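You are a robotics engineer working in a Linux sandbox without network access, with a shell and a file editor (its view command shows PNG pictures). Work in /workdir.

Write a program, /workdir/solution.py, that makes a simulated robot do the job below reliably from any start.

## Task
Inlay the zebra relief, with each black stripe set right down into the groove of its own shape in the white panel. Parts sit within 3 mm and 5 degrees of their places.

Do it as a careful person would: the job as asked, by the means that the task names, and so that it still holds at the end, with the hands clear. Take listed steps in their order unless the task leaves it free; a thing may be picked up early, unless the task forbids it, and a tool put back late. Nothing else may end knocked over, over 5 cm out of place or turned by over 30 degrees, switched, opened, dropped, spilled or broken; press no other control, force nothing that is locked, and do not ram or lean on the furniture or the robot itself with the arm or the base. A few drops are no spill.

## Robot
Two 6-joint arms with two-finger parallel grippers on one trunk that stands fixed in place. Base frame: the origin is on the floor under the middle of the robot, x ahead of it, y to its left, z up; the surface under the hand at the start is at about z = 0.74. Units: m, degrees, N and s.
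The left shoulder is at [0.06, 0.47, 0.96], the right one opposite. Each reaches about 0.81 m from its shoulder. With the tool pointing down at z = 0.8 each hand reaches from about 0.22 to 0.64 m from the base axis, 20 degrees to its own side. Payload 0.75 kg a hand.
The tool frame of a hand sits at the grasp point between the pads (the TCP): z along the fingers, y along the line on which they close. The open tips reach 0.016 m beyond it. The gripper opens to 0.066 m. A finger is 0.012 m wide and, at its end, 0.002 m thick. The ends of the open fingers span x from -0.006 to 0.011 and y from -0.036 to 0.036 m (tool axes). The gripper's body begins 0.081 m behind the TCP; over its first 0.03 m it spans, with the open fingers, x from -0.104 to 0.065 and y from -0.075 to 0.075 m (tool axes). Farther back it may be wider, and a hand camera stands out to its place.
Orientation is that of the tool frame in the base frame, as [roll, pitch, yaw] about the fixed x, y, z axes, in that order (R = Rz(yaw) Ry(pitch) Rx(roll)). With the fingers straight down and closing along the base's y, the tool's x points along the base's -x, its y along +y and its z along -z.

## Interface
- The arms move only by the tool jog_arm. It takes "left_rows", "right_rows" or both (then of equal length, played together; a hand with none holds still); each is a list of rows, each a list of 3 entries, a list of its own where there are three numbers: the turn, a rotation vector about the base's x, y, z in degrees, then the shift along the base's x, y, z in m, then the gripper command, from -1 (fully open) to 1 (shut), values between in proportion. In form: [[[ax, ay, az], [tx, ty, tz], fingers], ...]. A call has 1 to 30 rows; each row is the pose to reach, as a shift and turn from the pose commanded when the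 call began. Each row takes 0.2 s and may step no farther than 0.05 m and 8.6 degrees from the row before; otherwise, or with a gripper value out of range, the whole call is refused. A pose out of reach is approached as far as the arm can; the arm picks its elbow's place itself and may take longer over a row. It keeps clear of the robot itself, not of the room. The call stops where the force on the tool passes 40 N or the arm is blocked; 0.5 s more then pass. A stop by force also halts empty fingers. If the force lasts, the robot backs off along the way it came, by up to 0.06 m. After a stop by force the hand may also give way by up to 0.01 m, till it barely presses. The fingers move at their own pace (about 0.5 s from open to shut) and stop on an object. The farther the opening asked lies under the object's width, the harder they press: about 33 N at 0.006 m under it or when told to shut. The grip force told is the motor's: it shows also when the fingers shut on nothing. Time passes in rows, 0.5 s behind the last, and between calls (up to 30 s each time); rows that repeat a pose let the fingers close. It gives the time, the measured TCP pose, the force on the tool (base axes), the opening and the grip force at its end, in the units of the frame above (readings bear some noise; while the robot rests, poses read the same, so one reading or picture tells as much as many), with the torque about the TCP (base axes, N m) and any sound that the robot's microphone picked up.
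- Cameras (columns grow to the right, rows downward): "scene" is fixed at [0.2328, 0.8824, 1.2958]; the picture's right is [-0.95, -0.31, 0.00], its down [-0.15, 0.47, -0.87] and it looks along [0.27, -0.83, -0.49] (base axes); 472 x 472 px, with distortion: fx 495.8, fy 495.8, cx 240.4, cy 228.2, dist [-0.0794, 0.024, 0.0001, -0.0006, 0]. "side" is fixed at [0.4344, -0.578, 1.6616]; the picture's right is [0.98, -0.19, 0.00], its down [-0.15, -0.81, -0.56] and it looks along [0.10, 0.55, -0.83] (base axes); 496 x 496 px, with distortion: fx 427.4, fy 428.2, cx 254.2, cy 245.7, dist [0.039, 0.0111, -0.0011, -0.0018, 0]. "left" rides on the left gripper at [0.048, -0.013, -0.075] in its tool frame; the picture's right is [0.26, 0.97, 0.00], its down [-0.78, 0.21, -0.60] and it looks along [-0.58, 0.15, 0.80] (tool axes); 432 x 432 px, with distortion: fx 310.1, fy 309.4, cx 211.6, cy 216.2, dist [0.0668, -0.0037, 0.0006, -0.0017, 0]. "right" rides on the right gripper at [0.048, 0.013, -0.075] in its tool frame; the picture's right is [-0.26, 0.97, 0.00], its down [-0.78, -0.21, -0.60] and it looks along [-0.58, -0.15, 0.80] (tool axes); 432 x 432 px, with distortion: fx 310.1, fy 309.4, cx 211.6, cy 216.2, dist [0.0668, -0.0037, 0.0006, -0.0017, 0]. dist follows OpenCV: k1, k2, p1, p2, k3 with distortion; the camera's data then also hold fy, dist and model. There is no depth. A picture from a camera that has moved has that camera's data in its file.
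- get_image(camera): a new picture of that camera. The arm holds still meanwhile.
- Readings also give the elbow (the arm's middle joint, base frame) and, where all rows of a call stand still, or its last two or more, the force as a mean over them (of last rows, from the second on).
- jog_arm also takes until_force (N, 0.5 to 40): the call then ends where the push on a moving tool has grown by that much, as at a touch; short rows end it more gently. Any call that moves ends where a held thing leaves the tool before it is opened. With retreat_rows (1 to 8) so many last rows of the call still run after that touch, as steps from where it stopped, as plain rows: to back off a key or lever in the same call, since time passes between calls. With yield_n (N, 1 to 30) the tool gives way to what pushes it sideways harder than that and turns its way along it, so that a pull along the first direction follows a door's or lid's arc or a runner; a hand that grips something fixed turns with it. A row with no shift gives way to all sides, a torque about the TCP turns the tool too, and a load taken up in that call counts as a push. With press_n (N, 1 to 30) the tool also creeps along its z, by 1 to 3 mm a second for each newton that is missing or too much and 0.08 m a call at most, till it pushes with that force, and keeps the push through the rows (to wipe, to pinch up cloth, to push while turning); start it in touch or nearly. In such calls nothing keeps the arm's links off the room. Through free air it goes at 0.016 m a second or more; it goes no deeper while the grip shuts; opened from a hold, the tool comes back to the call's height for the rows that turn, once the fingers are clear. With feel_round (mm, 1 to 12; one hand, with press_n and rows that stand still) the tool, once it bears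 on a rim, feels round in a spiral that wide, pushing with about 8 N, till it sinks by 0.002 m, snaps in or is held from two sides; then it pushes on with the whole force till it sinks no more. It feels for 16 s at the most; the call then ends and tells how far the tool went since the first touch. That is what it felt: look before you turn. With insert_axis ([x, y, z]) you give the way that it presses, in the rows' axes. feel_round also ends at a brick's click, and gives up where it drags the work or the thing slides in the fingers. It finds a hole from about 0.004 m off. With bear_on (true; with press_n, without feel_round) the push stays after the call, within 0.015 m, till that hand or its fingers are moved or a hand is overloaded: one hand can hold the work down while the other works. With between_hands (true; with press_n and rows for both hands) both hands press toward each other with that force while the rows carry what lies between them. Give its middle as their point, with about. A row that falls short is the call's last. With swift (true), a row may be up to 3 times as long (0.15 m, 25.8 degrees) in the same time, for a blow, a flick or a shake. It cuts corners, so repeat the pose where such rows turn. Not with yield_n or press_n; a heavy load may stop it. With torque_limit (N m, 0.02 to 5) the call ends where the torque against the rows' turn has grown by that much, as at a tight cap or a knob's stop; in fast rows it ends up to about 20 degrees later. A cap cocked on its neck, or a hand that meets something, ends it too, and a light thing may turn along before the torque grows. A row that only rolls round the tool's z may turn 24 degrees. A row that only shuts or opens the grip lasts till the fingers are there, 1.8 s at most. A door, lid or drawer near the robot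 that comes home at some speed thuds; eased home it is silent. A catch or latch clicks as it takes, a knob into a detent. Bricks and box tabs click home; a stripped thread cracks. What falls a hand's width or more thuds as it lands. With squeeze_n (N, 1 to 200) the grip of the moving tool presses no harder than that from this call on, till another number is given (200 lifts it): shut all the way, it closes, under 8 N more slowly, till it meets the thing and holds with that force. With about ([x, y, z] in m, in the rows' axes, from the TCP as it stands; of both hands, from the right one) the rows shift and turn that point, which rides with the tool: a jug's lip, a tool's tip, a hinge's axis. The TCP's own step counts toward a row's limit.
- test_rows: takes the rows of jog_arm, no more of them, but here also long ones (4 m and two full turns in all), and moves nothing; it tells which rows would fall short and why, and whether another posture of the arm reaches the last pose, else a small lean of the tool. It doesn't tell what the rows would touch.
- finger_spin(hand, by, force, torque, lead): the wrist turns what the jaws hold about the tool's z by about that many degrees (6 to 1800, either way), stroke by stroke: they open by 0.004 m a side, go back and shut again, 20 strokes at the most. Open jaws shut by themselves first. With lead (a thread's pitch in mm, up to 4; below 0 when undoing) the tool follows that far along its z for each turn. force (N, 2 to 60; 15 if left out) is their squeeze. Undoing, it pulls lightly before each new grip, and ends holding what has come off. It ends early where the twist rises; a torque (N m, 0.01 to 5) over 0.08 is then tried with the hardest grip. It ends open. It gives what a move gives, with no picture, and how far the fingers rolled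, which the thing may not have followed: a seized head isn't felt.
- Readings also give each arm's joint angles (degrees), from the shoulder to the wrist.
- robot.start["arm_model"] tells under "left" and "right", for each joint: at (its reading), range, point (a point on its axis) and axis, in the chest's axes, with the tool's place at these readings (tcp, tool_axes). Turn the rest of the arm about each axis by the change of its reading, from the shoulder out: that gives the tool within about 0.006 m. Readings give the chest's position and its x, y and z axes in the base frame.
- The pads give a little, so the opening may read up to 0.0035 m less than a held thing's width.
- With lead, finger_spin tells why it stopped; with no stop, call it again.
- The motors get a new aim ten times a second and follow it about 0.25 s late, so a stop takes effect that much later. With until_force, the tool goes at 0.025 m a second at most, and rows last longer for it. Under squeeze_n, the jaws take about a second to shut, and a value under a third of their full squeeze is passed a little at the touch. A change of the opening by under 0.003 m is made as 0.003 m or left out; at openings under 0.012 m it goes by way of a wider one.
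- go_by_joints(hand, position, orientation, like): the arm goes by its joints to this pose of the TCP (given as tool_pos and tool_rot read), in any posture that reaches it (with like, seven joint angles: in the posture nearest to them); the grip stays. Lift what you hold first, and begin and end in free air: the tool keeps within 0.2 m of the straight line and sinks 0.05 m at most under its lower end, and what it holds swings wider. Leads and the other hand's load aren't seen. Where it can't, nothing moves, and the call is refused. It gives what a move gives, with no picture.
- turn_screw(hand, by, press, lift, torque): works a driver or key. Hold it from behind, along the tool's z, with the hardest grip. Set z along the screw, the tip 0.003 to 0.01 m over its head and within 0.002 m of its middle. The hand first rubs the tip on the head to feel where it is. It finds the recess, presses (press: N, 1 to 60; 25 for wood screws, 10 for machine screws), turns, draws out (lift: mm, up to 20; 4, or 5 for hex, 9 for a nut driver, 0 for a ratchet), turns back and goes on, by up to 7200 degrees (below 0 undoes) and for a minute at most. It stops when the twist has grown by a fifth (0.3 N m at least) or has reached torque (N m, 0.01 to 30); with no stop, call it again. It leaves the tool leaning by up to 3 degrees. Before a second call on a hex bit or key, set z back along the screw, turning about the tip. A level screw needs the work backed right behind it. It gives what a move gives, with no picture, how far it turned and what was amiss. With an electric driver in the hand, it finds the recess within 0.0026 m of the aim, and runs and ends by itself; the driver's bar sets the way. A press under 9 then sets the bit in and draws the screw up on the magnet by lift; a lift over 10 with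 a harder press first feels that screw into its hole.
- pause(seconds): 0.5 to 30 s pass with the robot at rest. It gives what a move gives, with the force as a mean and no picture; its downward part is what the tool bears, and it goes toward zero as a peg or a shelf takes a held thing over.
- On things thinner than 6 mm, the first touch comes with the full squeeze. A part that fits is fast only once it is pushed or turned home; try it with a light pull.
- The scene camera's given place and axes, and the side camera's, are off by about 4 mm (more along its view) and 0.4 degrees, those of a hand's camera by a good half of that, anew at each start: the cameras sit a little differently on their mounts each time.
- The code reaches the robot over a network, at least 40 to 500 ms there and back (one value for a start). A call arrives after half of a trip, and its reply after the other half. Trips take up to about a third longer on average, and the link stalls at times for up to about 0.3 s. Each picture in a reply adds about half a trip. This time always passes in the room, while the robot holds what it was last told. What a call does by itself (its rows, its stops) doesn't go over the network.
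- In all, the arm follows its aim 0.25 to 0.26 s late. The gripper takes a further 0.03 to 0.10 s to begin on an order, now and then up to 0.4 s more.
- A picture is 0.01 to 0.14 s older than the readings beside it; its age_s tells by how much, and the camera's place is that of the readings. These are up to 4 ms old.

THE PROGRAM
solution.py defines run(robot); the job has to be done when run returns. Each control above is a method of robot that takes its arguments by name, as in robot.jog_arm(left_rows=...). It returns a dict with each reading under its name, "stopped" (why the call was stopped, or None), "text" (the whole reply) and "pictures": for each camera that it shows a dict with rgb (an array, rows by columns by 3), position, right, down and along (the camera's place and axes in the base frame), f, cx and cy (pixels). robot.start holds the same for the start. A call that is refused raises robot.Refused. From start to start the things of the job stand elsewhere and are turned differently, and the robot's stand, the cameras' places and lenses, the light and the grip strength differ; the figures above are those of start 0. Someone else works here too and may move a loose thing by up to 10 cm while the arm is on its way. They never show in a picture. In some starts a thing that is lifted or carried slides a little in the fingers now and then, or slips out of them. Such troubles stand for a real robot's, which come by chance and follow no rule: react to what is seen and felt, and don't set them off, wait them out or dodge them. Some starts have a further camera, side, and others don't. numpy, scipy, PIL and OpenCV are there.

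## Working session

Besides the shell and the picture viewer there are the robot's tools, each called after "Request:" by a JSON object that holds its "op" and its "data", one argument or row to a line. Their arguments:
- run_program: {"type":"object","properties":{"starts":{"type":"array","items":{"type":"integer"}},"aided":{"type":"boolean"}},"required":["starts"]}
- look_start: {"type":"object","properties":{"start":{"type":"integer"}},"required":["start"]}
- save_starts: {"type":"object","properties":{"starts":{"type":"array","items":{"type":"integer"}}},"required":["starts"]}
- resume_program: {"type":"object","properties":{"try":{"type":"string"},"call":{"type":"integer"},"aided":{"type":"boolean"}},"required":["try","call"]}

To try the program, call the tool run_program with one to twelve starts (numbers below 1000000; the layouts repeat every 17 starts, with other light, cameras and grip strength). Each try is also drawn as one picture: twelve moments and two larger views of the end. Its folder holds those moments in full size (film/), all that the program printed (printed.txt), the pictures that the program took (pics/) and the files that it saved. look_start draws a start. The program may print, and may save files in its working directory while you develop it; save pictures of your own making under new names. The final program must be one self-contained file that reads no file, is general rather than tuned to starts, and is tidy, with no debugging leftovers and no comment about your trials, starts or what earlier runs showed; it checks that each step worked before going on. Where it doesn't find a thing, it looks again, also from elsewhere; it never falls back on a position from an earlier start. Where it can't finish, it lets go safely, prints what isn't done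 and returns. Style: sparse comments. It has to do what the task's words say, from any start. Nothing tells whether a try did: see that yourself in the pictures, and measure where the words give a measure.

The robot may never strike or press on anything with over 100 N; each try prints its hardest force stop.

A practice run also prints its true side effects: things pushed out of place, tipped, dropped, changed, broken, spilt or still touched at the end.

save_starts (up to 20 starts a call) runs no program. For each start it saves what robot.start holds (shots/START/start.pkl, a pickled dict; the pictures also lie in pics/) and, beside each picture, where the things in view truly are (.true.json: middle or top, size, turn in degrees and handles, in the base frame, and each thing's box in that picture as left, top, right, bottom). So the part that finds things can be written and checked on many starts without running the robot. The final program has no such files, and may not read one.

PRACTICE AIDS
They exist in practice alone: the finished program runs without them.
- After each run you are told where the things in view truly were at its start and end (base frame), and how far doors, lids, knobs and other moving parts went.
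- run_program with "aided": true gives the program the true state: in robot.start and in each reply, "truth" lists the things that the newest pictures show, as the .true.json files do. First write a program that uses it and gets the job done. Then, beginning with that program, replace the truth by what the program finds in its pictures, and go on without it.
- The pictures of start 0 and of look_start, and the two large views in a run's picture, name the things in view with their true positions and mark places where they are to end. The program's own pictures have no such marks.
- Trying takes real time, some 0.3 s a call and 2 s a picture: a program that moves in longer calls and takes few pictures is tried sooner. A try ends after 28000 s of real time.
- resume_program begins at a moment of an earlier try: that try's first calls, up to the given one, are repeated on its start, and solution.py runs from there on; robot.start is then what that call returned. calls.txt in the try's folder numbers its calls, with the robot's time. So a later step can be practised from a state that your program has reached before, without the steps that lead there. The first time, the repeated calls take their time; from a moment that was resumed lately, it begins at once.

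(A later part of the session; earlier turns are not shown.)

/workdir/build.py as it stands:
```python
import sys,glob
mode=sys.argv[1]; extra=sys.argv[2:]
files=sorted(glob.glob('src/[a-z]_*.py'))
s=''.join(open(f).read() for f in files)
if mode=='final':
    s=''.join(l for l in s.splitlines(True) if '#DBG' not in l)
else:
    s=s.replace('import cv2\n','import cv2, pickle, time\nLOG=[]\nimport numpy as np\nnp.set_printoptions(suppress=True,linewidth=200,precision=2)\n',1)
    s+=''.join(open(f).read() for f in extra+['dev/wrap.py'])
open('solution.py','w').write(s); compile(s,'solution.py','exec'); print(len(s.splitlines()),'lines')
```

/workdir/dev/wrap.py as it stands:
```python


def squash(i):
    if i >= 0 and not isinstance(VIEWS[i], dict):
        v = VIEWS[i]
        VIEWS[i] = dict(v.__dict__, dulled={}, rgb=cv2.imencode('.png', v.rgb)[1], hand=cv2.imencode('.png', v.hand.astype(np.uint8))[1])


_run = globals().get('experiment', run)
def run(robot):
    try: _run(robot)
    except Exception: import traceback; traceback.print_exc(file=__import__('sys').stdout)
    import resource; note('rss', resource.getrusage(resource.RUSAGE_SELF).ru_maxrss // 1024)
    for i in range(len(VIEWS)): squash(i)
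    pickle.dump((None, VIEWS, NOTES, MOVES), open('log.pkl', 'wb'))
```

```bash
cd /workdir; cat src/a_geom.py src/b_kit.py src/d_kin.py
```

```text
"""Inlays the zebra relief.

The hand cameras calibrate both arms on the panel and tell the stripes apart by their outlines. The panel is drawn
within reach, each stripe is tapped down into its groove and checked by sight, and the panel is pushed back.
"""
from collections import Counter, namedtuple
from itertools import product

import cv2
import numpy as np
from scipy import optimize
from scipy.spatial import ConvexHull, cKDTree
from scipy.spatial.transform import Rotation

MM = 0.001
DEG = np.pi / 180
UP = np.array([0.0, 0.0, 1.0])
TABLE = 0.74
CRUISE = TABLE + 0.065
MOVES, VIEWS, QUALITY, NOTES = [], [], {}, []  #DBG
def note(*a): NOTES.append((MOVES[-1][-1] if MOVES else 0, len(VIEWS), *a))  #DBG


# ---------------------------------------------------------------- geometry

def frame(R=np.eye(3), p=(0, 0, 0)):
    R, p = np.asarray(R, float), np.asarray(p, float)
    T = np.zeros(np.broadcast_shapes(R.shape[:-2], p.shape[:-1]) + (4, 4))
    T[..., :3, :3], T[..., :3, 3], T[..., 3, 3] = R, p, 1
    return T


def shift(x=0.0, y=0.0, z=0.0):
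    return frame(p=(x, y, z))


def turn(axis, angle):
    """Rotation (or rotations) about x, y or z, given as 0, 1 or 2."""
    angle = np.asarray(angle, float)
    T = np.zeros(angle.shape + (4, 4)) + np.eye(4)
    i, j = (axis + 1) % 3, (axis + 2) % 3
    T[..., i, i] = T[..., j, j] = np.cos(angle)
    T[..., j, i], T[..., i, j] = np.sin(angle), -np.sin(angle)
    return T


def flat(x, y, yaw, z):
    return shift(x, y, z) @ turn(2, yaw)


def level(T, z):
    return flat(*T[:2, 3], heading(T), z)


def inverse(T):
    R = np.swapaxes(T[..., :3, :3], -1, -2)
    return frame(R, -(R @ T[..., :3, 3:])[..., 0])


def apply(T, points):
    return points @ np.swapaxes(T[..., :3, :3], -1, -2) + T[..., None, :3, 3]


def twist(v):
    return frame(Rotation.from_rotvec(v[:3]).as_matrix(), v[3:])


def untwist(T):
    return np.r_[Rotation.from_matrix(T[:3, :3]).as_rotvec(), T[:3, 3]]


def heading(T):
    return np.arctan2(T[1, 0], T[0, 0])


def norm(v):
    return np.linalg.norm(v, axis=-1)


def unit(v):
    return v / (norm(v)[..., None] + 1e-12)


def downward(position, yaw, lean=0.0, tilt=0.0):
    """Tool pointing down, its camera behind it as seen along yaw; lean swings the tips forward, tilt sideways."""
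    return frame(p=position) @ turn(2, yaw) @ turn(0, tilt) @ turn(1, np.pi - np.asarray(lean))


def attitude(T):
    """Yaw, lean and tilt of a tool that points roughly down."""
    return np.arctan2([-T[0, 1], -T[2, 0], T[2, 1]], [T[1, 1], -T[2, 2], norm(T[:2, 1])])


def wrapped(angle):
    return (angle + np.pi) % (2 * np.pi) - np.pi


def swing(a, b):
    """The shortest turn from one direction to another."""
    return frame(Rotation.align_vectors([b], [a])[0].as_matrix())


def raised(T, height):
    return shift(z=height) @ T


# ---------------------------------------------------------------- the kit

# Centre lines of the grooves (x, y in mm from the middle of the panel's top), wide end first.
CENTRE_LINES = [
    [87.51, 126.09, 77.79, 121.58, 67.25, 120.33, 56.16, 123.91, 47.67, 127.65],
    [87.22, 91.75, 74.36, 87.66, 62.42, 85.15, 49.75, 85.80, 37.45, 88.76, 26.26, 94.33, 17.75, 103.58, 12.06,
     114.86, 6.83, 126.45],
    [87.09, 55.90, 75.09, 52.89, 63.06, 50.48, 50.81, 50.44, 38.48, 52.80, 26.49, 53.99, 14.81, 50.83, 3.70,
     45.55],
    [87.02, 21.04, 74.44, 18.52, 62.95, 16.20, 51.92, 13.58, 40.67, 10.94, 29.42, 6.97, 20.00, -0.01, 13.01,
     -9.42, 8.28, -20.18, 6.65, -31.55, 6.24, -43.89],
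    [60.10, -125.38, 55.14, -113.73, 50.08, -101.93, 46.38, -89.64, 43.70, -77.14, 42.27, -64.29, 43.49, -51.68,
     48.08, -39.74, 55.45, -29.24, 65.51, -21.60, 77.03, -17.64, 90.04, -14.24],
    [89.35, -55.45, 80.85, -64.01, 78.68, -75.69, 81.41, -87.51, 86.42, -98.56, 93.57, -108.56],
    [22.00, -125.41, 17.95, -116.54, 13.78, -105.34, 11.27, -93.85, 9.67, -83.91],
    [-28.23, 124.42, -24.41, 115.26, -21.10, 104.59, -20.71, 93.46, -21.74, 83.92],
    [-15.80, -125.34, -20.97, -112.86, -24.96, -100.94, -27.10, -88.19, -27.90, -75.03, -28.05, -62.43, -27.99,
     -50.34, -27.90, -38.16, -27.33, -25.58, -25.81, -12.87, -22.66, -0.66, -18.26, 12.14],
    [-63.89, 124.61, -57.48, 112.16, -53.74, 99.52, -54.82, 85.54, -55.07, 72.63, -49.57, 60.42, -42.07, 49.37],
    [-58.97, 15.12, -61.55, 3.43, -63.00, -8.16, -62.05, -19.95, -60.40, -31.42, -60.28, -43.06, -62.32, -54.49,
     -65.18, -66.01],
    [-58.48, -125.63, -64.79, -114.04, -74.71, -105.82, -86.31, -99.75, -92.50, -88.37, -95.84, -75.82],
    [-91.44, 87.11, -89.57, 73.59, -89.03, 61.49, -90.59, 48.98, -92.82, 36.89, -94.25, 24.71, -94.95, 12.56,
     -95.40, 0.41, -95.84, -12.02],
]
PANEL_HALF = np.array([0.115, 0.150])
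PANEL_TOP = TABLE + 0.022
DEPTH, PLAY = 5 * MM, 1.08 * MM


def ribs(index, inset=0.0):
    """Middles, cross directions and half widths of the sections along a groove, its rounded ends included."""
    line = np.reshape(CENTRE_LINES[index], (-1, 2)) * MM
    along = unit(np.gradient(line, axis=0))
    head, tail = np.array([5.68, 3.64]) * MM, np.array([3.01, 4.73]) * MM
    middle = np.vstack([line[0] - np.outer(head - inset * np.array([0.85, 0.45]), along[0]), line,
                        line[-1] + np.outer(tail - inset * np.array([0.25, 0.75]), along[-1])])
    across = np.pad(along, ((2, 2), (0, 0)), "edge")[:, ::-1] * [-1, 1]
    half = np.r_[3.87, 7.04, np.linspace(8.75, 5.68, len(line)), 4.51, 2.42] * MM
    return middle, across, half - inset * np.r_[1, 0.9, np.ones(len(line)), 0.85, 0.35]


def along_ring(corners, step):
    """Points along a counter-clockwise polygon, with their outward normals."""
    points, normals = [], []
    for a, b in zip(corners, np.roll(corners, -1, 0)):
        n = max(1, round(norm(b - a) / step))
        points.append(a + np.outer((np.arange(n) + 0.5) / n, b - a))
        normals.append(np.tile(unit(b - a)[::-1] * [1, -1], (n, 1)))
    return np.vstack(points), np.vstack(normals)


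def lifted(points, z=0.0):
    return np.c_[points, np.full(len(points), z)]


def groove(index):
    middle, across, half = ribs(index)
    return np.vstack([middle - half[:, None] * across, (middle + half[:, None] * across)[::-1]])


GROOVES = [groove(i) for i in range(len(CENTRE_LINES))]
BORDER = PANEL_HALF * [[1, 1], [-1, 1], [-1, -1], [1, -1]]


class Panel:
    """The edges of the panel's white top and the silhouettes of the inlaid stripes; normals point to the white."""
    glint, inverted = 0.0, 0.0

    def __init__(self, inlaid=None, without=None):
        self.inlaid = {index: pose for index, pose in (inlaid or {}).items() if index != without}
        rings = [along_ring(ring, 2.5 * MM) for index, ring in enumerate(GROOVES)
                 if index not in self.inlaid and index != without]
        self.points, self.normals = (lifted(np.vstack(part)) for part in zip(*rings, along_ring(BORDER[::-1], 4 * MM)))

    def outline(self, view, pose):
        covered = view.draw([solid for i, T in self.inlaid.items() for solid in STRIPES[i].solids(pose @ T)])
        clear = ~view.at(covered, view.project(apply(pose, self.points - MM * self.normals)))
        parts = [(self.points[clear], np.cross(UP, self.normals[clear]), self.normals[clear])]
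        for index, T in self.inlaid.items():
            points, tangents, normals = SUNKEN[index].outline(view, pose @ T, covered)
            parts.append((apply(T, points[::2]), tangents[::2] @ T[:3, :3].T, normals[::2] @ T[:3, :3].T))
        points, tangents, normals = map(np.vstack, zip(*parts))
        clear = ~view.at(covered, view.project(apply(pose, points + 2 * MM * normals)))
        return points[clear], tangents[clear], normals[clear]


class Stripe:
    """A stripe in the panel's axes, its underside at z = 0; its outline is its silhouette above `floor`."""
    glint, inverted = 1.6 * MM, 0.6

    def __init__(self, index, floor=-1.0):
        self.floor = floor
        middle, across, half = ribs(index, PLAY)
        top = np.r_[13, 16, np.linspace(18, 17.5, len(half) - 4), 16, 13] * MM
        dome = np.pad(np.linspace(4.9, 3.7, len(half) - 4), 2, "edge") * MM
        ys = np.outer(half, [1, 1, 0.88, 0.55, 0, -0.55, -0.88, -1, -1])
        zs = np.pad(top[:, None] - np.outer(dome, [1, 0.5, 0.13, 0, 0.13, 0.5, 1]), ((0, 0), (1, 1)))
        self.centre = np.r_[np.average(middle[2:-2], 0, half[2:-2]), 0]
        self.line, self.half = lifted(middle) - self.centre, half
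        self.sections = np.dstack([middle[:, None] + ys[..., None] * across[:, None], zs]) - self.centre
        self.corners, self.chord = self.sections.reshape(-1, 3), self.line[-1] - self.line[0]
        ring = np.vstack([self.sections[:, 0, :2], self.sections[::-1, -1, :2]])
        self.rim = lifted(along_ring(ring, 4 * MM)[0], 15 * MM)
        self.seat = shift(*self.centre[:2], -DEPTH)
        self.trace()

    def trace(self):
        v, w = self.sections, np.roll(self.sections, -1, 1)
        faces = unit(np.cross(v[1:] - w[:-1], v[:-1] - w[1:]))
        ends = [np.broadcast_to(unit(v[i].mean(0) * [1, 1, 0] - v[j].mean(0) * [1, 1, 0]), v[:1].shape)
                for i, j in ((0, 1), (-1, -2))]
        ringed = np.vstack([ends[0], faces, ends[1]])
        groups = [(v[:-1], v[1:], faces, np.roll(faces, 1, 1)), (v, w, ringed[1:], ringed[:-1])]
        a, b, left, right = (np.vstack([part.reshape(-1, 3) for part in parts]) for parts in zip(*groups))
        count = np.ceil(norm(b - a) / (2.5 * MM)).astype(int)
        edge = np.repeat(np.arange(len(a)), count)
        share = np.concatenate([(np.arange(n) + 0.5) / n for n in count])
        self.points = a[edge] + share[:, None] * (b - a)[edge]
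        self.tangents, self.faces = unit(b - a)[edge], np.stack([left[edge], right[edge]])

    def postures(self):
        """The poses in which the stripe can rest on the origin: on the faces of its hull that lie under its weight."""
        corners, ways_down = self.corners - 8.2 * MM * UP, []
        faces = ConvexHull(corners).equations
        for down, height in sorted(zip(faces[:, :3], -faces[:, 3]), key=lambda face: face[1]):
            stable = height < 30 * MM and (faces @ np.r_[down * height, 1]).max() < 0.02 * MM
            if stable and all(down @ other < np.cos(12 * DEG) for other in ways_down):
                ways_down.append(down)
                yield raised(swing(down, -UP), height) @ shift(z=-8.2 * MM)

    def solids(self, pose):
        placed = apply(pose, self.sections)
        return np.concatenate([placed[:-1], placed[1:]], 1)

    def outline(self, view, pose, covered=None):
        eye = (inverse(pose) @ view.pose)[:3, 3]
        facing = (self.faces * (eye - self.points)).sum(2) > 0
        rim = (facing[0] != facing[1]) & (self.points[:, 2] > self.floor)
        points, tangents, outward = self.points[rim], self.tangents[rim], self.faces[:, rim].sum(0)
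        aside = unit(np.cross(tangents, eye - points))
        aside *= np.sign((aside * outward).sum(1))[:, None]
        beside = points + aside * 1.5 * norm(eye - points)[:, None] / view.focal[0]
        covered = view.draw(self.solids(pose)) if covered is None else covered
        clear = ~view.at(covered, view.project(apply(pose, beside)))
        return points[clear], tangents[clear], aside[clear]


STRIPES = [Stripe(i) for i in range(len(GROOVES))]
SUNKEN = [Stripe(i, DEPTH + 2 * MM) for i in range(len(GROOVES))]

FINGER = np.array([[7.8, 0.4, 16], [-3.3, 0.4, 16], [7.8, 2.2, 16], [-3.3, 2.2, 16],
                   [22.5, 6.5, -52], [-21, 5.2, -55], [22, 32, -52], [-21, 32, -55]]) * MM
KNUCKLE = np.array([[x, y, z] for y in (7, 32)
                    for x, z in ((19, -38), (24.5, -44), (27, -52), (24, -60), (0, -65), (0, -38))]) * MM
BODY = np.array([[x, y, z] for z in (-81, -125) for x, y in
                 ((-104, -45), (-104, 45), (-45, -75), (-45, 75), (45, -75), (45, 75), (70, -45), (70, 45))]) * MM
TIP = np.array([2.3, 0, 16]) * MM


def fingers(opening, parts=(FINGER, KNUCKLE)):
    return [(part + [0, opening / 2, 0]) * [1, side, 1] for side in (1, -1) for part in parts]


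# ---------------------------------------------------------------- arms

UPPER_ARM, FOREARM, HAND, CRANK = 0.3059, 0.300, 0.1997, 11.31 * DEG
BASE_FRONT, BASE_TOP, OPEN = 0.18, 0.86, 66 * MM
SIGN = {"left": -1, "right": 1}
LOWEST = np.array([-170, -95, 32, -170, 10, -171]) * DEG
HIGHEST = np.array([170, 69, 170, 170, 122, 171]) * DEG


def shoulder(side):
    return np.array([0.06, -0.47 * SIGN[side], 0.96])


def forward(side, q):
    s = SIGN[side]
    upper = frame(p=shoulder(side)) @ turn(2, s * q[..., 0]) @ turn(1, q[..., 1] + CRANK) @ shift(z=UPPER_ARM)
    wrist = upper @ turn(1, q[..., 2] - CRANK) @ shift(z=FOREARM)
    return wrist @ turn(2, s * q[..., 3]) @ turn(1, q[..., 4]) @ turn(2, s * q[..., 5]) @ shift(z=HAND)


def joints(side, T):
    """Elbow-up joint angles for a tool pose (or poses); the arm is stretched toward one beyond reach."""
    s = SIGN[side]
    w = T[..., :3, 3] - HAND * T[..., :3, 2] - shoulder(side)
    d = np.clip(norm(w), 0.01, UPPER_ARM + FOREARM - 1e-9)
    waist = np.arctan2(w[..., 1], w[..., 0])
    slope = np.arctan2(norm(w[..., :2]), w[..., 2])
    upper = slope - np.arccos((UPPER_ARM ** 2 + d * d - FOREARM ** 2) / (2 * UPPER_ARM * d)) - CRANK
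    fore = slope + np.arccos((FOREARM ** 2 + d * d - UPPER_ARM ** 2) / (2 * FOREARM * d))
    M = turn(1, -fore) @ turn(2, -waist) @ T
    return np.stack([s * waist, upper, fore - upper, s * np.arctan2(M[..., 1, 2], M[..., 0, 2]),
                     np.arccos(np.clip(M[..., 2, 2], -1, 1)), s * np.arctan2(M[..., 2, 1], -M[..., 2, 0])], -1)


class Calibration:
    """Joint offsets and the true seats of an arm and its camera, learnt from views of the panel."""
    SPREAD = np.r_[np.array([1.5, 1, 1, 3, 3, 3]) * DEG, spread(0.3, 0.3, 12, 6), spread(0.25, 0.25, 2.5, 2.5)]

    def __init__(self, side, mount):
        self.side, self.drawn_mount = side, mount
        self.adopt(np.zeros(18))

    def adopt(self, values):
        self.values, self.offsets = values, values[:6]
        self.seat = shift(*shoulder(self.side)) @ twist(values[6:12]) @ shift(*-shoulder(self.side))
        self.mount = twist(values[12:]) @ self.drawn_mount

    def tool(self, q):
        return self.seat @ forward(self.side, q + self.offsets)

    def joints(self, tool):
        return joints(self.side, inverse(self.seat) @ tool) - self.offsets

    def learn(self, sightings, panel):
        """Fits sightings of the panel, which lies at the given pose; returns the mean squared miss in sigmas."""
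        q, seen, weight = map(np.array, zip(*sightings))

        def misses(scaled):
            self.adopt(scaled * self.SPREAD)
            error = inverse(self.tool(q) @ self.mount @ seen) @ panel
            error = np.c_[Rotation.from_matrix(error[:, :3, :3]).as_rotvec(), error[:, :3, 3]]
            return np.einsum("nij,nj->ni", weight, error).ravel()

        best = optimize.least_squares(lambda x: np.r_[misses(x), x], self.values / self.SPREAD)
        return np.mean(misses(best.x) ** 2)


def sighting(view, fit):
    """Joint readings, the panel's pose in the camera's frame and the weight that it deserves."""
    doubt = np.linalg.inv(fit.information) + np.diag(spread(0.03, 0.03, 0.15, 0.15) ** 2)
    return view.q, inverse(view.pose) @ fit.pose, np.linalg.cholesky(np.linalg.inv(doubt)).T
```

```bash
cd /workdir; cat src/c_vision.py; sed -n 14,40p src/h_work.py
```

```text
# ---------------------------------------------------------------- vision

BLEED = 0.2  # pixels by which blur lets the light eat into black edges, until it is measured


def sample(image, uv):
    if not uv.size:
        return np.zeros(uv.shape[:-1] + image.shape[2:])
    image = image.astype(np.float32, copy=False)
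    return cv2.remap(image, uv.astype(np.float32), None, cv2.INTER_LINEAR, borderMode=cv2.BORDER_REPLICATE)


def camera_pose(picture):
    u, _, vt = np.linalg.svd(np.column_stack([picture["right"], picture["down"], picture["along"]]))
    return frame(u @ vt, picture["position"])


class View:
    def __init__(self, picture):
        self.rgb = np.ascontiguousarray(picture["rgb"], np.uint8)
        self.focal = np.array([picture["f"], picture.get("fy", picture["f"])])
        self.centre = np.array([picture["cx"], picture["cy"]])
        self.dist = np.array(picture.get("dist", np.zeros(5)), float)
        self.pose = camera_pose(picture)
        self.hand = np.zeros(self.rgb.shape[:2], bool)
        self.dulled, self.bleed = {}, BLEED

    def pixels(self, local):
        depth = np.maximum(local[..., 2], 2 * MM)
        x, y = local[..., 0] / depth, local[..., 1] / depth
        r = np.minimum(x * x + y * y, 1.5)
        k1, k2, p1, p2, k3 = self.dist
        gain = 1 + r * (k1 + r * (k2 + r * k3))
        xy = np.clip(x * y, -1, 1)
        uv = np.stack([x * gain + 2 * p1 * xy + p2 * (r + 2 * np.minimum(x * x, r)),
                       y * gain + 2 * p2 * xy + p1 * (r + 2 * np.minimum(y * y, r))], -1)
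        return np.clip(uv * self.focal + self.centre, -2e4, 2e4)

    def project(self, points):
        return self.pixels((points - self.pose[:3, 3]) @ self.pose[:3, :3])

    def inside(self, uv, margin=0):
        return ((uv >= margin) & (uv <= np.array(self.hand.shape[::-1]) - 1 - margin)).all(-1)

    def at(self, mask, uv):
        """The mask's values at these pixels; true beyond the picture."""
        ij = np.clip(np.round(uv).astype(int), 0, np.array(mask.shape[::-1]) - 1)
        return mask[ij[..., 1], ij[..., 0]] | ~self.inside(uv, 1)

    def worth(self, points):
        """How well points are shown: from near and from above."""
        ray = self.pose[:3, 3] - points
        return np.maximum(ray[..., 2], 0) ** 4 / norm(ray) ** 6 / 10

    def draw(self, solids, grow=0):
        """The pixels covered by convex solids, each given by its corners."""
        mask = np.zeros(self.hand.shape, np.uint8)
        for corners in solids:
            hull = cv2.convexHull(np.round(self.project(corners) * 8).astype(np.int32))
            cv2.fillConvexPoly(mask, hull, 1, shift=3)
        return cv2.dilate(mask, disc(grow)) > 0

    def hiding(self, poses, grow):
        """The pixels covered by the hand or by stripes at these poses."""
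        return self.hand | self.draw([solid for i, T in poses.items() for solid in STRIPES[i].solids(T)], grow)

    def edges(self, uv, normal, reach, glint, inverted):
        """How far along each normal the best step in colour lies, and whether there is one.

        Highlights up to the radius `glint` are ignored; a step from light to dark counts by the share `inverted`.
        """
        if glint not in self.dulled:
            self.dulled[glint] = cv2.morphologyEx(self.rgb, cv2.MORPH_OPEN, disc(glint))
        steps = np.arange(-np.ceil(reach) - 4, np.ceil(reach) + 4.1, 0.5)
        at, aside = uv[:, None] + steps[:, None] * normal[:, None], normal[:, None, ::-1] * [1, -1]
        image = self.dulled[glint].astype(np.float32)
        line = sum(sample(image, at + d * aside) for d in (-1.5, 0, 1.5)) / 3
        rise = line[:, 4:] - line[:, :-4]
        sharp = rise[:, 4:-4] - (rise[:, 8:] + rise[:, :-8]) / 2
        strength = np.where((sharp * rise[:, 4:-4]).sum(-1) > 0, norm(sharp) / np.sqrt(3), 0)
        peak, light, steps = strength[:, 1:-1], line[:, 7:-7].mean(-1), steps[7:-7]
        score = np.where(sharp[:, 1:-1].sum(-1) > 0, 1, inverted) * np.sqrt(peak / (light + 25))
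        score *= (peak >= strength[:, 2:]) & (peak > strength[:, :-2]) & (peak > 3 + 0.04 * light)
        rows, best = np.arange(len(uv)), (score * np.exp(-0.5 * (steps / reach) ** 2)).argmax(1)
        a, b, c = (strength[rows, best + i] for i in range(3))
        return steps[best] + 0.25 * (a - c) / np.minimum(a - 2 * b + c, -1e-6) + self.bleed, score[rows, best] > 0


class Fit:
    """The pose of a model whose outline lies on the edges in the views.

    `spread` tells how far it may stray from `guess`: turns about and shifts along its own axes.
    """

    def __init__(self, model, views, guess, spread, reaches, hidden=None):
        self.guess = self.pose = guess
        hidden = hidden or [view.hand for view in views]
        prior = np.diag(1 / np.square(spread))
        for reach in reaches:
            parts = [self.measure(model, view, mask, reach) for view, mask in zip(views, hidden)]
            slope, offset, found, width, blur = (np.concatenate(part) for part in zip(*parts))
            strayed, step = untwist(inverse(guess) @ self.pose), np.zeros(6)
            for _ in range(4):
                weight = found / (1 + ((offset - slope @ step) / width) ** 2) ** 2 / (2 * width) ** 2
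                self.information = slope.T @ (slope * weight[:, None]) + prior
                step = np.linalg.solve(self.information, slope.T @ (weight * offset) - prior @ strayed)
            self.pose = self.pose @ twist(step)
        left = (offset - slope @ step)[found]
        misses, self.swell = np.abs(left) / blur[found], left[np.abs(left) < 1.5].sum() / (len(left) + 1)
        self.count = int((misses < 1.7).sum())
        self.share = self.count / max(len(found), 1)
        self.quality = np.exp(-0.5 * misses ** 2).sum() / (len(found) + 3)

    def measure(self, model, view, hidden, reach):
        points, tangents, outward = model.outline(view, self.pose)
        to_camera = inverse(view.pose) @ self.pose
        local = apply(to_camera, points)
        uv = view.pixels(local)
        slopes = np.stack([view.pixels(local + 1e-5 * axis) - uv for axis in to_camera[:3, :3].T], -1) / 1e-5
        normal = unit(np.einsum("nij,nj->ni", slopes, tangents))[:, ::-1] * [1, -1]
        gradient = np.einsum("ni,nij->nj", normal, slopes)
        facing = np.sign((gradient * outward).sum(1))[:, None]
        normal, gradient = normal * facing, gradient * facing
        usable = view.inside(uv, 3) & ~view.at(hidden, uv + 2.5 * normal) & ~view.at(view.hand, uv)
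        points, uv, normal, gradient = points[usable], uv[usable], normal[usable], gradient[usable]
        scale = view.focal[0] / max(np.median(local[usable, 2]), 0.05) if usable.any() else 0
        pixels = np.clip(reach * scale, 2, 30)
        offset, found = view.edges(uv, normal, pixels, round(model.glint * scale * (reach > 3 * MM)), model.inverted)
        width, blur = np.outer([pixels / 3, np.hypot(0.55, 0.2 * MM * scale)], np.ones(len(uv)))
        return np.c_[np.cross(points, gradient), gradient], offset, found, width, blur


def spread(tilt, yaw, slide, rise):
    return np.array([tilt * DEG, tilt * DEG, yaw * DEG, slide * MM, slide * MM, rise * MM])


def grid(x, y, z):
    return np.stack(np.broadcast_arrays(x[:, None], y[None], z), -1)


def relief(image, valid):
    blur = lambda a: cv2.GaussianBlur(a.astype(np.float32), (0, 0), 2.5)
    return (np.clip(image - blur(image * valid) / (blur(valid) + 1e-6), -0.3, 0.3) * valid).astype(np.float32)


def panel_guesses(view, yaws, cell=4 * MM):
    """Likely poses of the panel, by matching its pattern against the picture seen from above."""
    xs, ys = np.arange(0.1, 0.9, cell), np.arange(-0.5, 0.6, cell)
    uv = view.project(grid(xs, ys, PANEL_TOP))
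    valid = ~view.at(view.hand, uv)
    seen = relief(np.log(sample(view.rgb, uv)[..., 2] + 10), valid)
    half = int(norm(PANEL_HALF) / cell) + 3
    found = []
    for yaw in yaws:
        pattern = np.zeros((2 * half + 1,) * 2, np.uint8)
        for rings, value in (([BORDER], 255), (GROOVES, 0)):
            rings = [(ring @ turn(2, yaw)[:2, :2].T / cell + half)[:, ::-1] * 16 for ring in rings]
            cv2.fillPoly(pattern, [np.round(ring).astype(np.int32) for ring in rings], value, cv2.LINE_AA, 4)
        pattern = relief(pattern / 300, np.ones(pattern.shape))
        match = cv2.filter2D(seen, -1, pattern, borderType=cv2.BORDER_CONSTANT)
        i, j = np.unravel_index(match.argmax(), match.shape)
        found.append((match[i, j], flat(xs[i], ys[j], yaw, PANEL_TOP)))
    return [pose for _, pose in sorted(found, key=lambda f: -f[0])[:4]]


def track_panel(view, guess, model=Panel(), leeway=spread(4, 5, 20, 10)):
    fit = Fit(model, [view], guess, leeway, np.array([9, 9, 7, 7, 5, 5, 3, 2, 1, 0.6]) * MM)
    fit.good = fit.count > 60 and fit.share > 0.7
    return fit


def find_panel(view, yaws, *how):
    return max((track_panel(view, guess, *how) for guess in panel_guesses(view, yaws)), key=lambda fit: fit.count)


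def on_panel(panel, points, margin=0.0):
    return (np.abs(apply(inverse(panel), points)[..., :2]) < PANEL_HALF + margin).all(-1)


def disc(radius):
    return cv2.getStructuringElement(cv2.MORPH_ELLIPSE, (2 * radius + 1, 2 * radius + 1))


def blackness(views, points, top):
    """For a grid of points, of which those in `top` are over the panel: +1 on something narrow and black, else -1."""
    total, weights = 0.0, 0.02
    for view in views:
        uv = view.project(points)
        shown = ~view.at(view.hand, uv)
        light = cv2.morphologyEx(np.log(sample(view.rgb[..., :2].max(-1), uv) + 8), cv2.MORPH_OPEN, disc(1))
        framed = np.where(top & shown, light, light.max(where=top & shown, initial=0))
        on_table, on_top = (cv2.morphologyEx(image, cv2.MORPH_BLACKHAT, disc(9)) for image in (light, framed))
        weight, depth = shown * view.worth(points), np.where(top, on_top - 1.3, on_table - 0.65)
        total, weights = total + weight * np.clip(depth / 0.3, -1, 1), weights + weight
    return (total / weights).astype(np.float32)


class Plan:
    """The views merged into plans of the black things at a few heights above the table and the panel."""
    CELL, LIFTS = 2.5 * MM, np.array([9, 24, 39]) * MM

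    def __init__(self, views, panel, low=(0.1, -0.6), high=(0.85, 0.65)):
        self.points = grid(*(np.arange(a, b, self.CELL) for a, b in zip(low, high)), 0.0)
        self.points[..., 2] = np.where(on_panel(panel, self.points), PANEL_TOP, TABLE)
        top = on_panel(panel, self.points, -3 * MM)
        self.black = np.array([blackness(views, self.points + lift * UP, top) for lift in self.LIFTS])

    def footprint(self, solids, shape=None):
        """The cells under these solids, on the plan or else on a patch of this shape around the origin."""
        mask = np.zeros(shape or self.black.shape[1:], np.uint8)
        corner = -(np.array(shape) // 2) * self.CELL if shape else self.points[0, 0, :2]
        for solid in solids:
            cells = np.round((solid[:, :2] - corner)[:, ::-1] / self.CELL * 16).astype(np.int32)
            cv2.fillConvexPoly(mask, cv2.convexHull(cells), 1, shift=4)
        return mask

    def claim(self, poses):
        """Takes the black of known stripes off the plan."""
        for index, pose in poses.items():
            self.black[:, cv2.dilate(self.footprint(STRIPES[index].solids(pose)), disc(1)) > 0] = -0.3

    def match(self, solids):
        """How well solids about the origin cover the black, and no more than it, when set down at each cell."""
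        shape = (2 * int(norm(solids[..., :2]).max() / self.CELL) + 11,) * 2
        near = cv2.dilate(self.footprint(solids, shape), disc(1))
        levels, total = np.abs(solids[..., 2].mean(1)[:, None] - self.LIFTS).argmin(1), 0
        for height in set(levels):
            inner = self.footprint(solids[levels == height], shape)
            outer = cv2.dilate(inner, disc(3)) > near
            kernel = (inner / inner.sum() - outer / outer.sum()) * (levels == height).mean() / 2
            total = total + cv2.filter2D(self.black[height], -1, kernel)
        return total

    def guesses(self, index, count, posture=np.eye(4)):
        """The poses at which a stripe covers the most black, with their scores."""
        found, kept = [], []
        for yaw in np.arange(0, 360, 6) * DEG:
            match = self.match(STRIPES[index].solids(turn(2, yaw) @ posture))
            for i, j in np.argwhere((match > 0.3) & (match == cv2.dilate(match, disc(4)))):
                found.append((match[i, j], self.points[i, j], yaw))
        for score, point, yaw in sorted(found, key=lambda f: -f[0]):
            if len(kept) < count and all(norm(point - p) > 20 * MM or abs(wrapped(yaw - y)) > 1 for _, p, y in kept):
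                kept.append((score, point, yaw))
        return [(score, flat(*point[:2], yaw, point[2]) @ posture) for score, point, yaw in kept]


WIDE = np.array([12, 9, 7, 5, 3.5, 2.5, 1.5, 1, 0.7]) * MM


def fit_stripe(index, views, guess):
    """How well a stripe fits upright near a guess and its pose there, from the few views that show it best."""
    stripe = STRIPES[index]
    points, along = apply(guess, stripe.line + 9 * MM * UP), unit(stripe.chord) * 4 * MM
    shown = np.array([(~view.at(view.hand, view.project(points))).mean() for view in views])
    worth = shown ** 4 * [view.worth(guess[:3, 3]) for view in views] + 1e-9
    chosen = [i for i in np.argsort(worth)[::-1][:3] if worth[i] >= 0.25 * worth.max()]

    def fit_from(start, reaches):
        fits = [Fit(stripe, [views[i]], start, spread(0.3, 8, 6, 0.5), reaches) for i in chosen]
        quality = np.array([fit.quality for fit in fits])
        return np.average(quality, weights=worth[chosen] ** 0.5), fits[np.argmax(quality ** 4 * worth[chosen])].pose

    best = fit_from(guess, WIDE)
    for start in (guess, best[1], best[1] @ shift(*along), best[1] @ shift(*-along)):
        if 0.4 < best[0] < 0.85:
            best = max(best, fit_from(start, WIDE[3:]), key=lambda fit: fit[0])
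    return best


def fit_seated(index, views, seat, hidden):
    """A stripe's pose about its groove, be it right down, on the rim or up at one end."""
    stripe = SUNKEN[index]
    pitch = np.r_[np.cross(UP, stripe.chord) * DEPTH / norm(stripe.chord) ** 2, 0, 0, 0]
    starts = [seat, raised(seat, DEPTH), *(raised(seat, DEPTH / 2) @ twist(way * pitch) for way in (1, -1))]
    fits = []
    for start in starts:
        fits.append(Fit(stripe, views, start, spread(3, 3, 2, 2), WIDE[4:], hidden))
        if fits[0].quality > 0.8:
            break
    fit = max(fits, key=lambda fit: fit.quality)
    off = apply(inverse(seat) @ fit.pose, stripe.line) - stripe.line
    fit.off = off  #DBG
    fit.good = fit.share > 0.72 and np.abs(off[:, 2]).max() < 1.8 * MM and norm(off[:, :2]).max() < 2.2 * MM
    return fit


def best_set(fits, plan):
    """Of fits (index, quality, pose), those that explain the most without sharing a stripe or a place."""
    if not fits:
        return {}
    gains = [(quality - 0.45) * norm(STRIPES[index].chord) for index, quality, _ in fits]
    cores = [cv2.erode(plan.footprint(STRIPES[index].solids(pose)), disc(1)).ravel() for index, _, pose in fits]
    shared = np.r_[np.unique(cores, axis=1).T, [[fit[0] == other[0] for fit in fits] for other in fits]]
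    taken = optimize.milp(-np.array(gains), constraints=(shared, 0, 1), integrality=1, bounds=(0, 1)).x > 0.5
    QUALITY.update({f[0]: (f[1], fits) for f, take in zip(fits, taken) if take})  #DBG
    return {index: pose for (index, _, pose), take in zip(fits, taken) if take}


def identify(views, plan, wanted):
    """Poses of the wanted stripes that stand upright on the table; the long ones are claimed first."""
    fits, left = [], set(wanted)
    for shortest in (0.1, 0.07, 0):
        batch = {index for index in left if norm(STRIPES[index].chord) > shortest}
        fits += [(index, *fit_stripe(index, views, guess)) for index in batch
                 for _, guess in plan.guesses(index, 8) if guess[2, 3] < TABLE + DEPTH]
        found, left = best_set([fit for fit in fits if fit[1] > 0.58], plan), left - batch
        plan.claim(found)
    return found


def any_guesses(plan, index):
    """Likely poses of a stripe that may have fallen, the likeliest first."""
    guesses = [guess for posture in STRIPES[index].postures() for guess in plan.guesses(index, 3, posture)]
    return [pose for _, pose in sorted(guesses, key=lambda guess: -guess[0])]


def buried(panel, points):
    """Whether any of these points lies well inside the table or the panel."""
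    ground = np.where(on_panel(panel, points, -4 * MM), PANEL_TOP - DEPTH, TABLE)
    return (points[:, 2] < ground - 5 * MM).any()


def fit_fallen(index, views, guesses, hidden, panel):
    """The best fit of a stripe in any attitude, perhaps on top of others, or None; good if most of it shows."""
    stripe, fits = STRIPES[index], []

    def fit_from(starts):
        tried = (Fit(stripe, views, start, spread(20, 20, 8, 8), WIDE[1:], hidden) for start in starts)
        fits.extend(fit for fit in tried if not buried(panel, apply(fit.pose, stripe.corners)))
        fits.sort(key=lambda fit: (0.4 - fit.quality) * fit.count)

    fit_from(raised(guess, lift) for guess in guesses for lift in (0, 10 * MM)[:1 + (guess[2, 3] > PANEL_TOP - MM)])
    fit_from([shift(*unit(fit.guess[:3, :3] @ stripe.chord * [1, 1, 0]) * slide * MM) @ fit.guess
              for fit in fits[:5] for slide in (-16, -8, 8, 16)])
    QUALITY['fallen'] = fits  #DBG
    note('fallen', index, fits and (fits[0].quality, fits[0].count, fits[0].pose))  #DBG
    if not fits or fits[0].quality < 0.5 or fits[0].count < 60:
        return None
    fits[0].good = fits[0].count > 0.58 * len(views) * norm(stripe.chord) / MM
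    return fits[0]
    def sight(self, job):
        """Takes a close look at a standing stripe before it is grasped; returns its pose."""
        arm, index = job.arm, job.index
        guess = self.layout.places.pop(index)
        yaw, lean, _ = attitude(guess @ job.hold)
        back = -(30 * MM + 0.07 * lean) * np.array([np.cos(yaw), np.sin(yaw)])
        view = self.look_from(arm, arm.within_reach(shift(*back, 58 * MM) @ guess @ job.hold))
        quality, pose = fit_stripe(index, [view], guess)
        note('sight', index, quality, untwist(inverse(guess) @ pose), pose)  #DBG
        if quality < 0.5:
            raise Trouble(f"stripe {index} isn't where it was")
        return level(pose, max(pose[2, 3], TABLE))

    def pick(self, job):
        arm, index, layout = job.arm, job.index, self.layout
        if layout.astray(index):
            tool = layout.places.pop(index) @ job.hold
            self.use(arm)
            arm.travel(raised(tool, 50 * MM))
        else:
            tool = self.sight(job) @ job.hold
        gap = room(tool, job.width, layout.obstacles())
        arm.set_grip(job.width + 2 * np.clip(gap - 3 * MM, 3.5 * MM, (10 - 12 * abs(tool[2, 1])) * MM))
        arm.move(raised(tool, 28 * MM), 15 * MM)
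        arm.move(raised(tool, 16 * MM), 6 * MM)
        for _ in range(3):
            arm.move(tool, 6 * MM)
```

```bash
cd /workdir; python build.py final; awk 'length>120{print FILENAME": "FNR": "length}' solution.py; grep -nE "note\(|DBG|pickle|truth" solution.py; python -m pyflakes solution.py 2>/dev/null; cp solution.py dev/solution_final_045.py; rm -rf dev/src_045; cp -r src dev/src_045
```

```text
1686 lines
```

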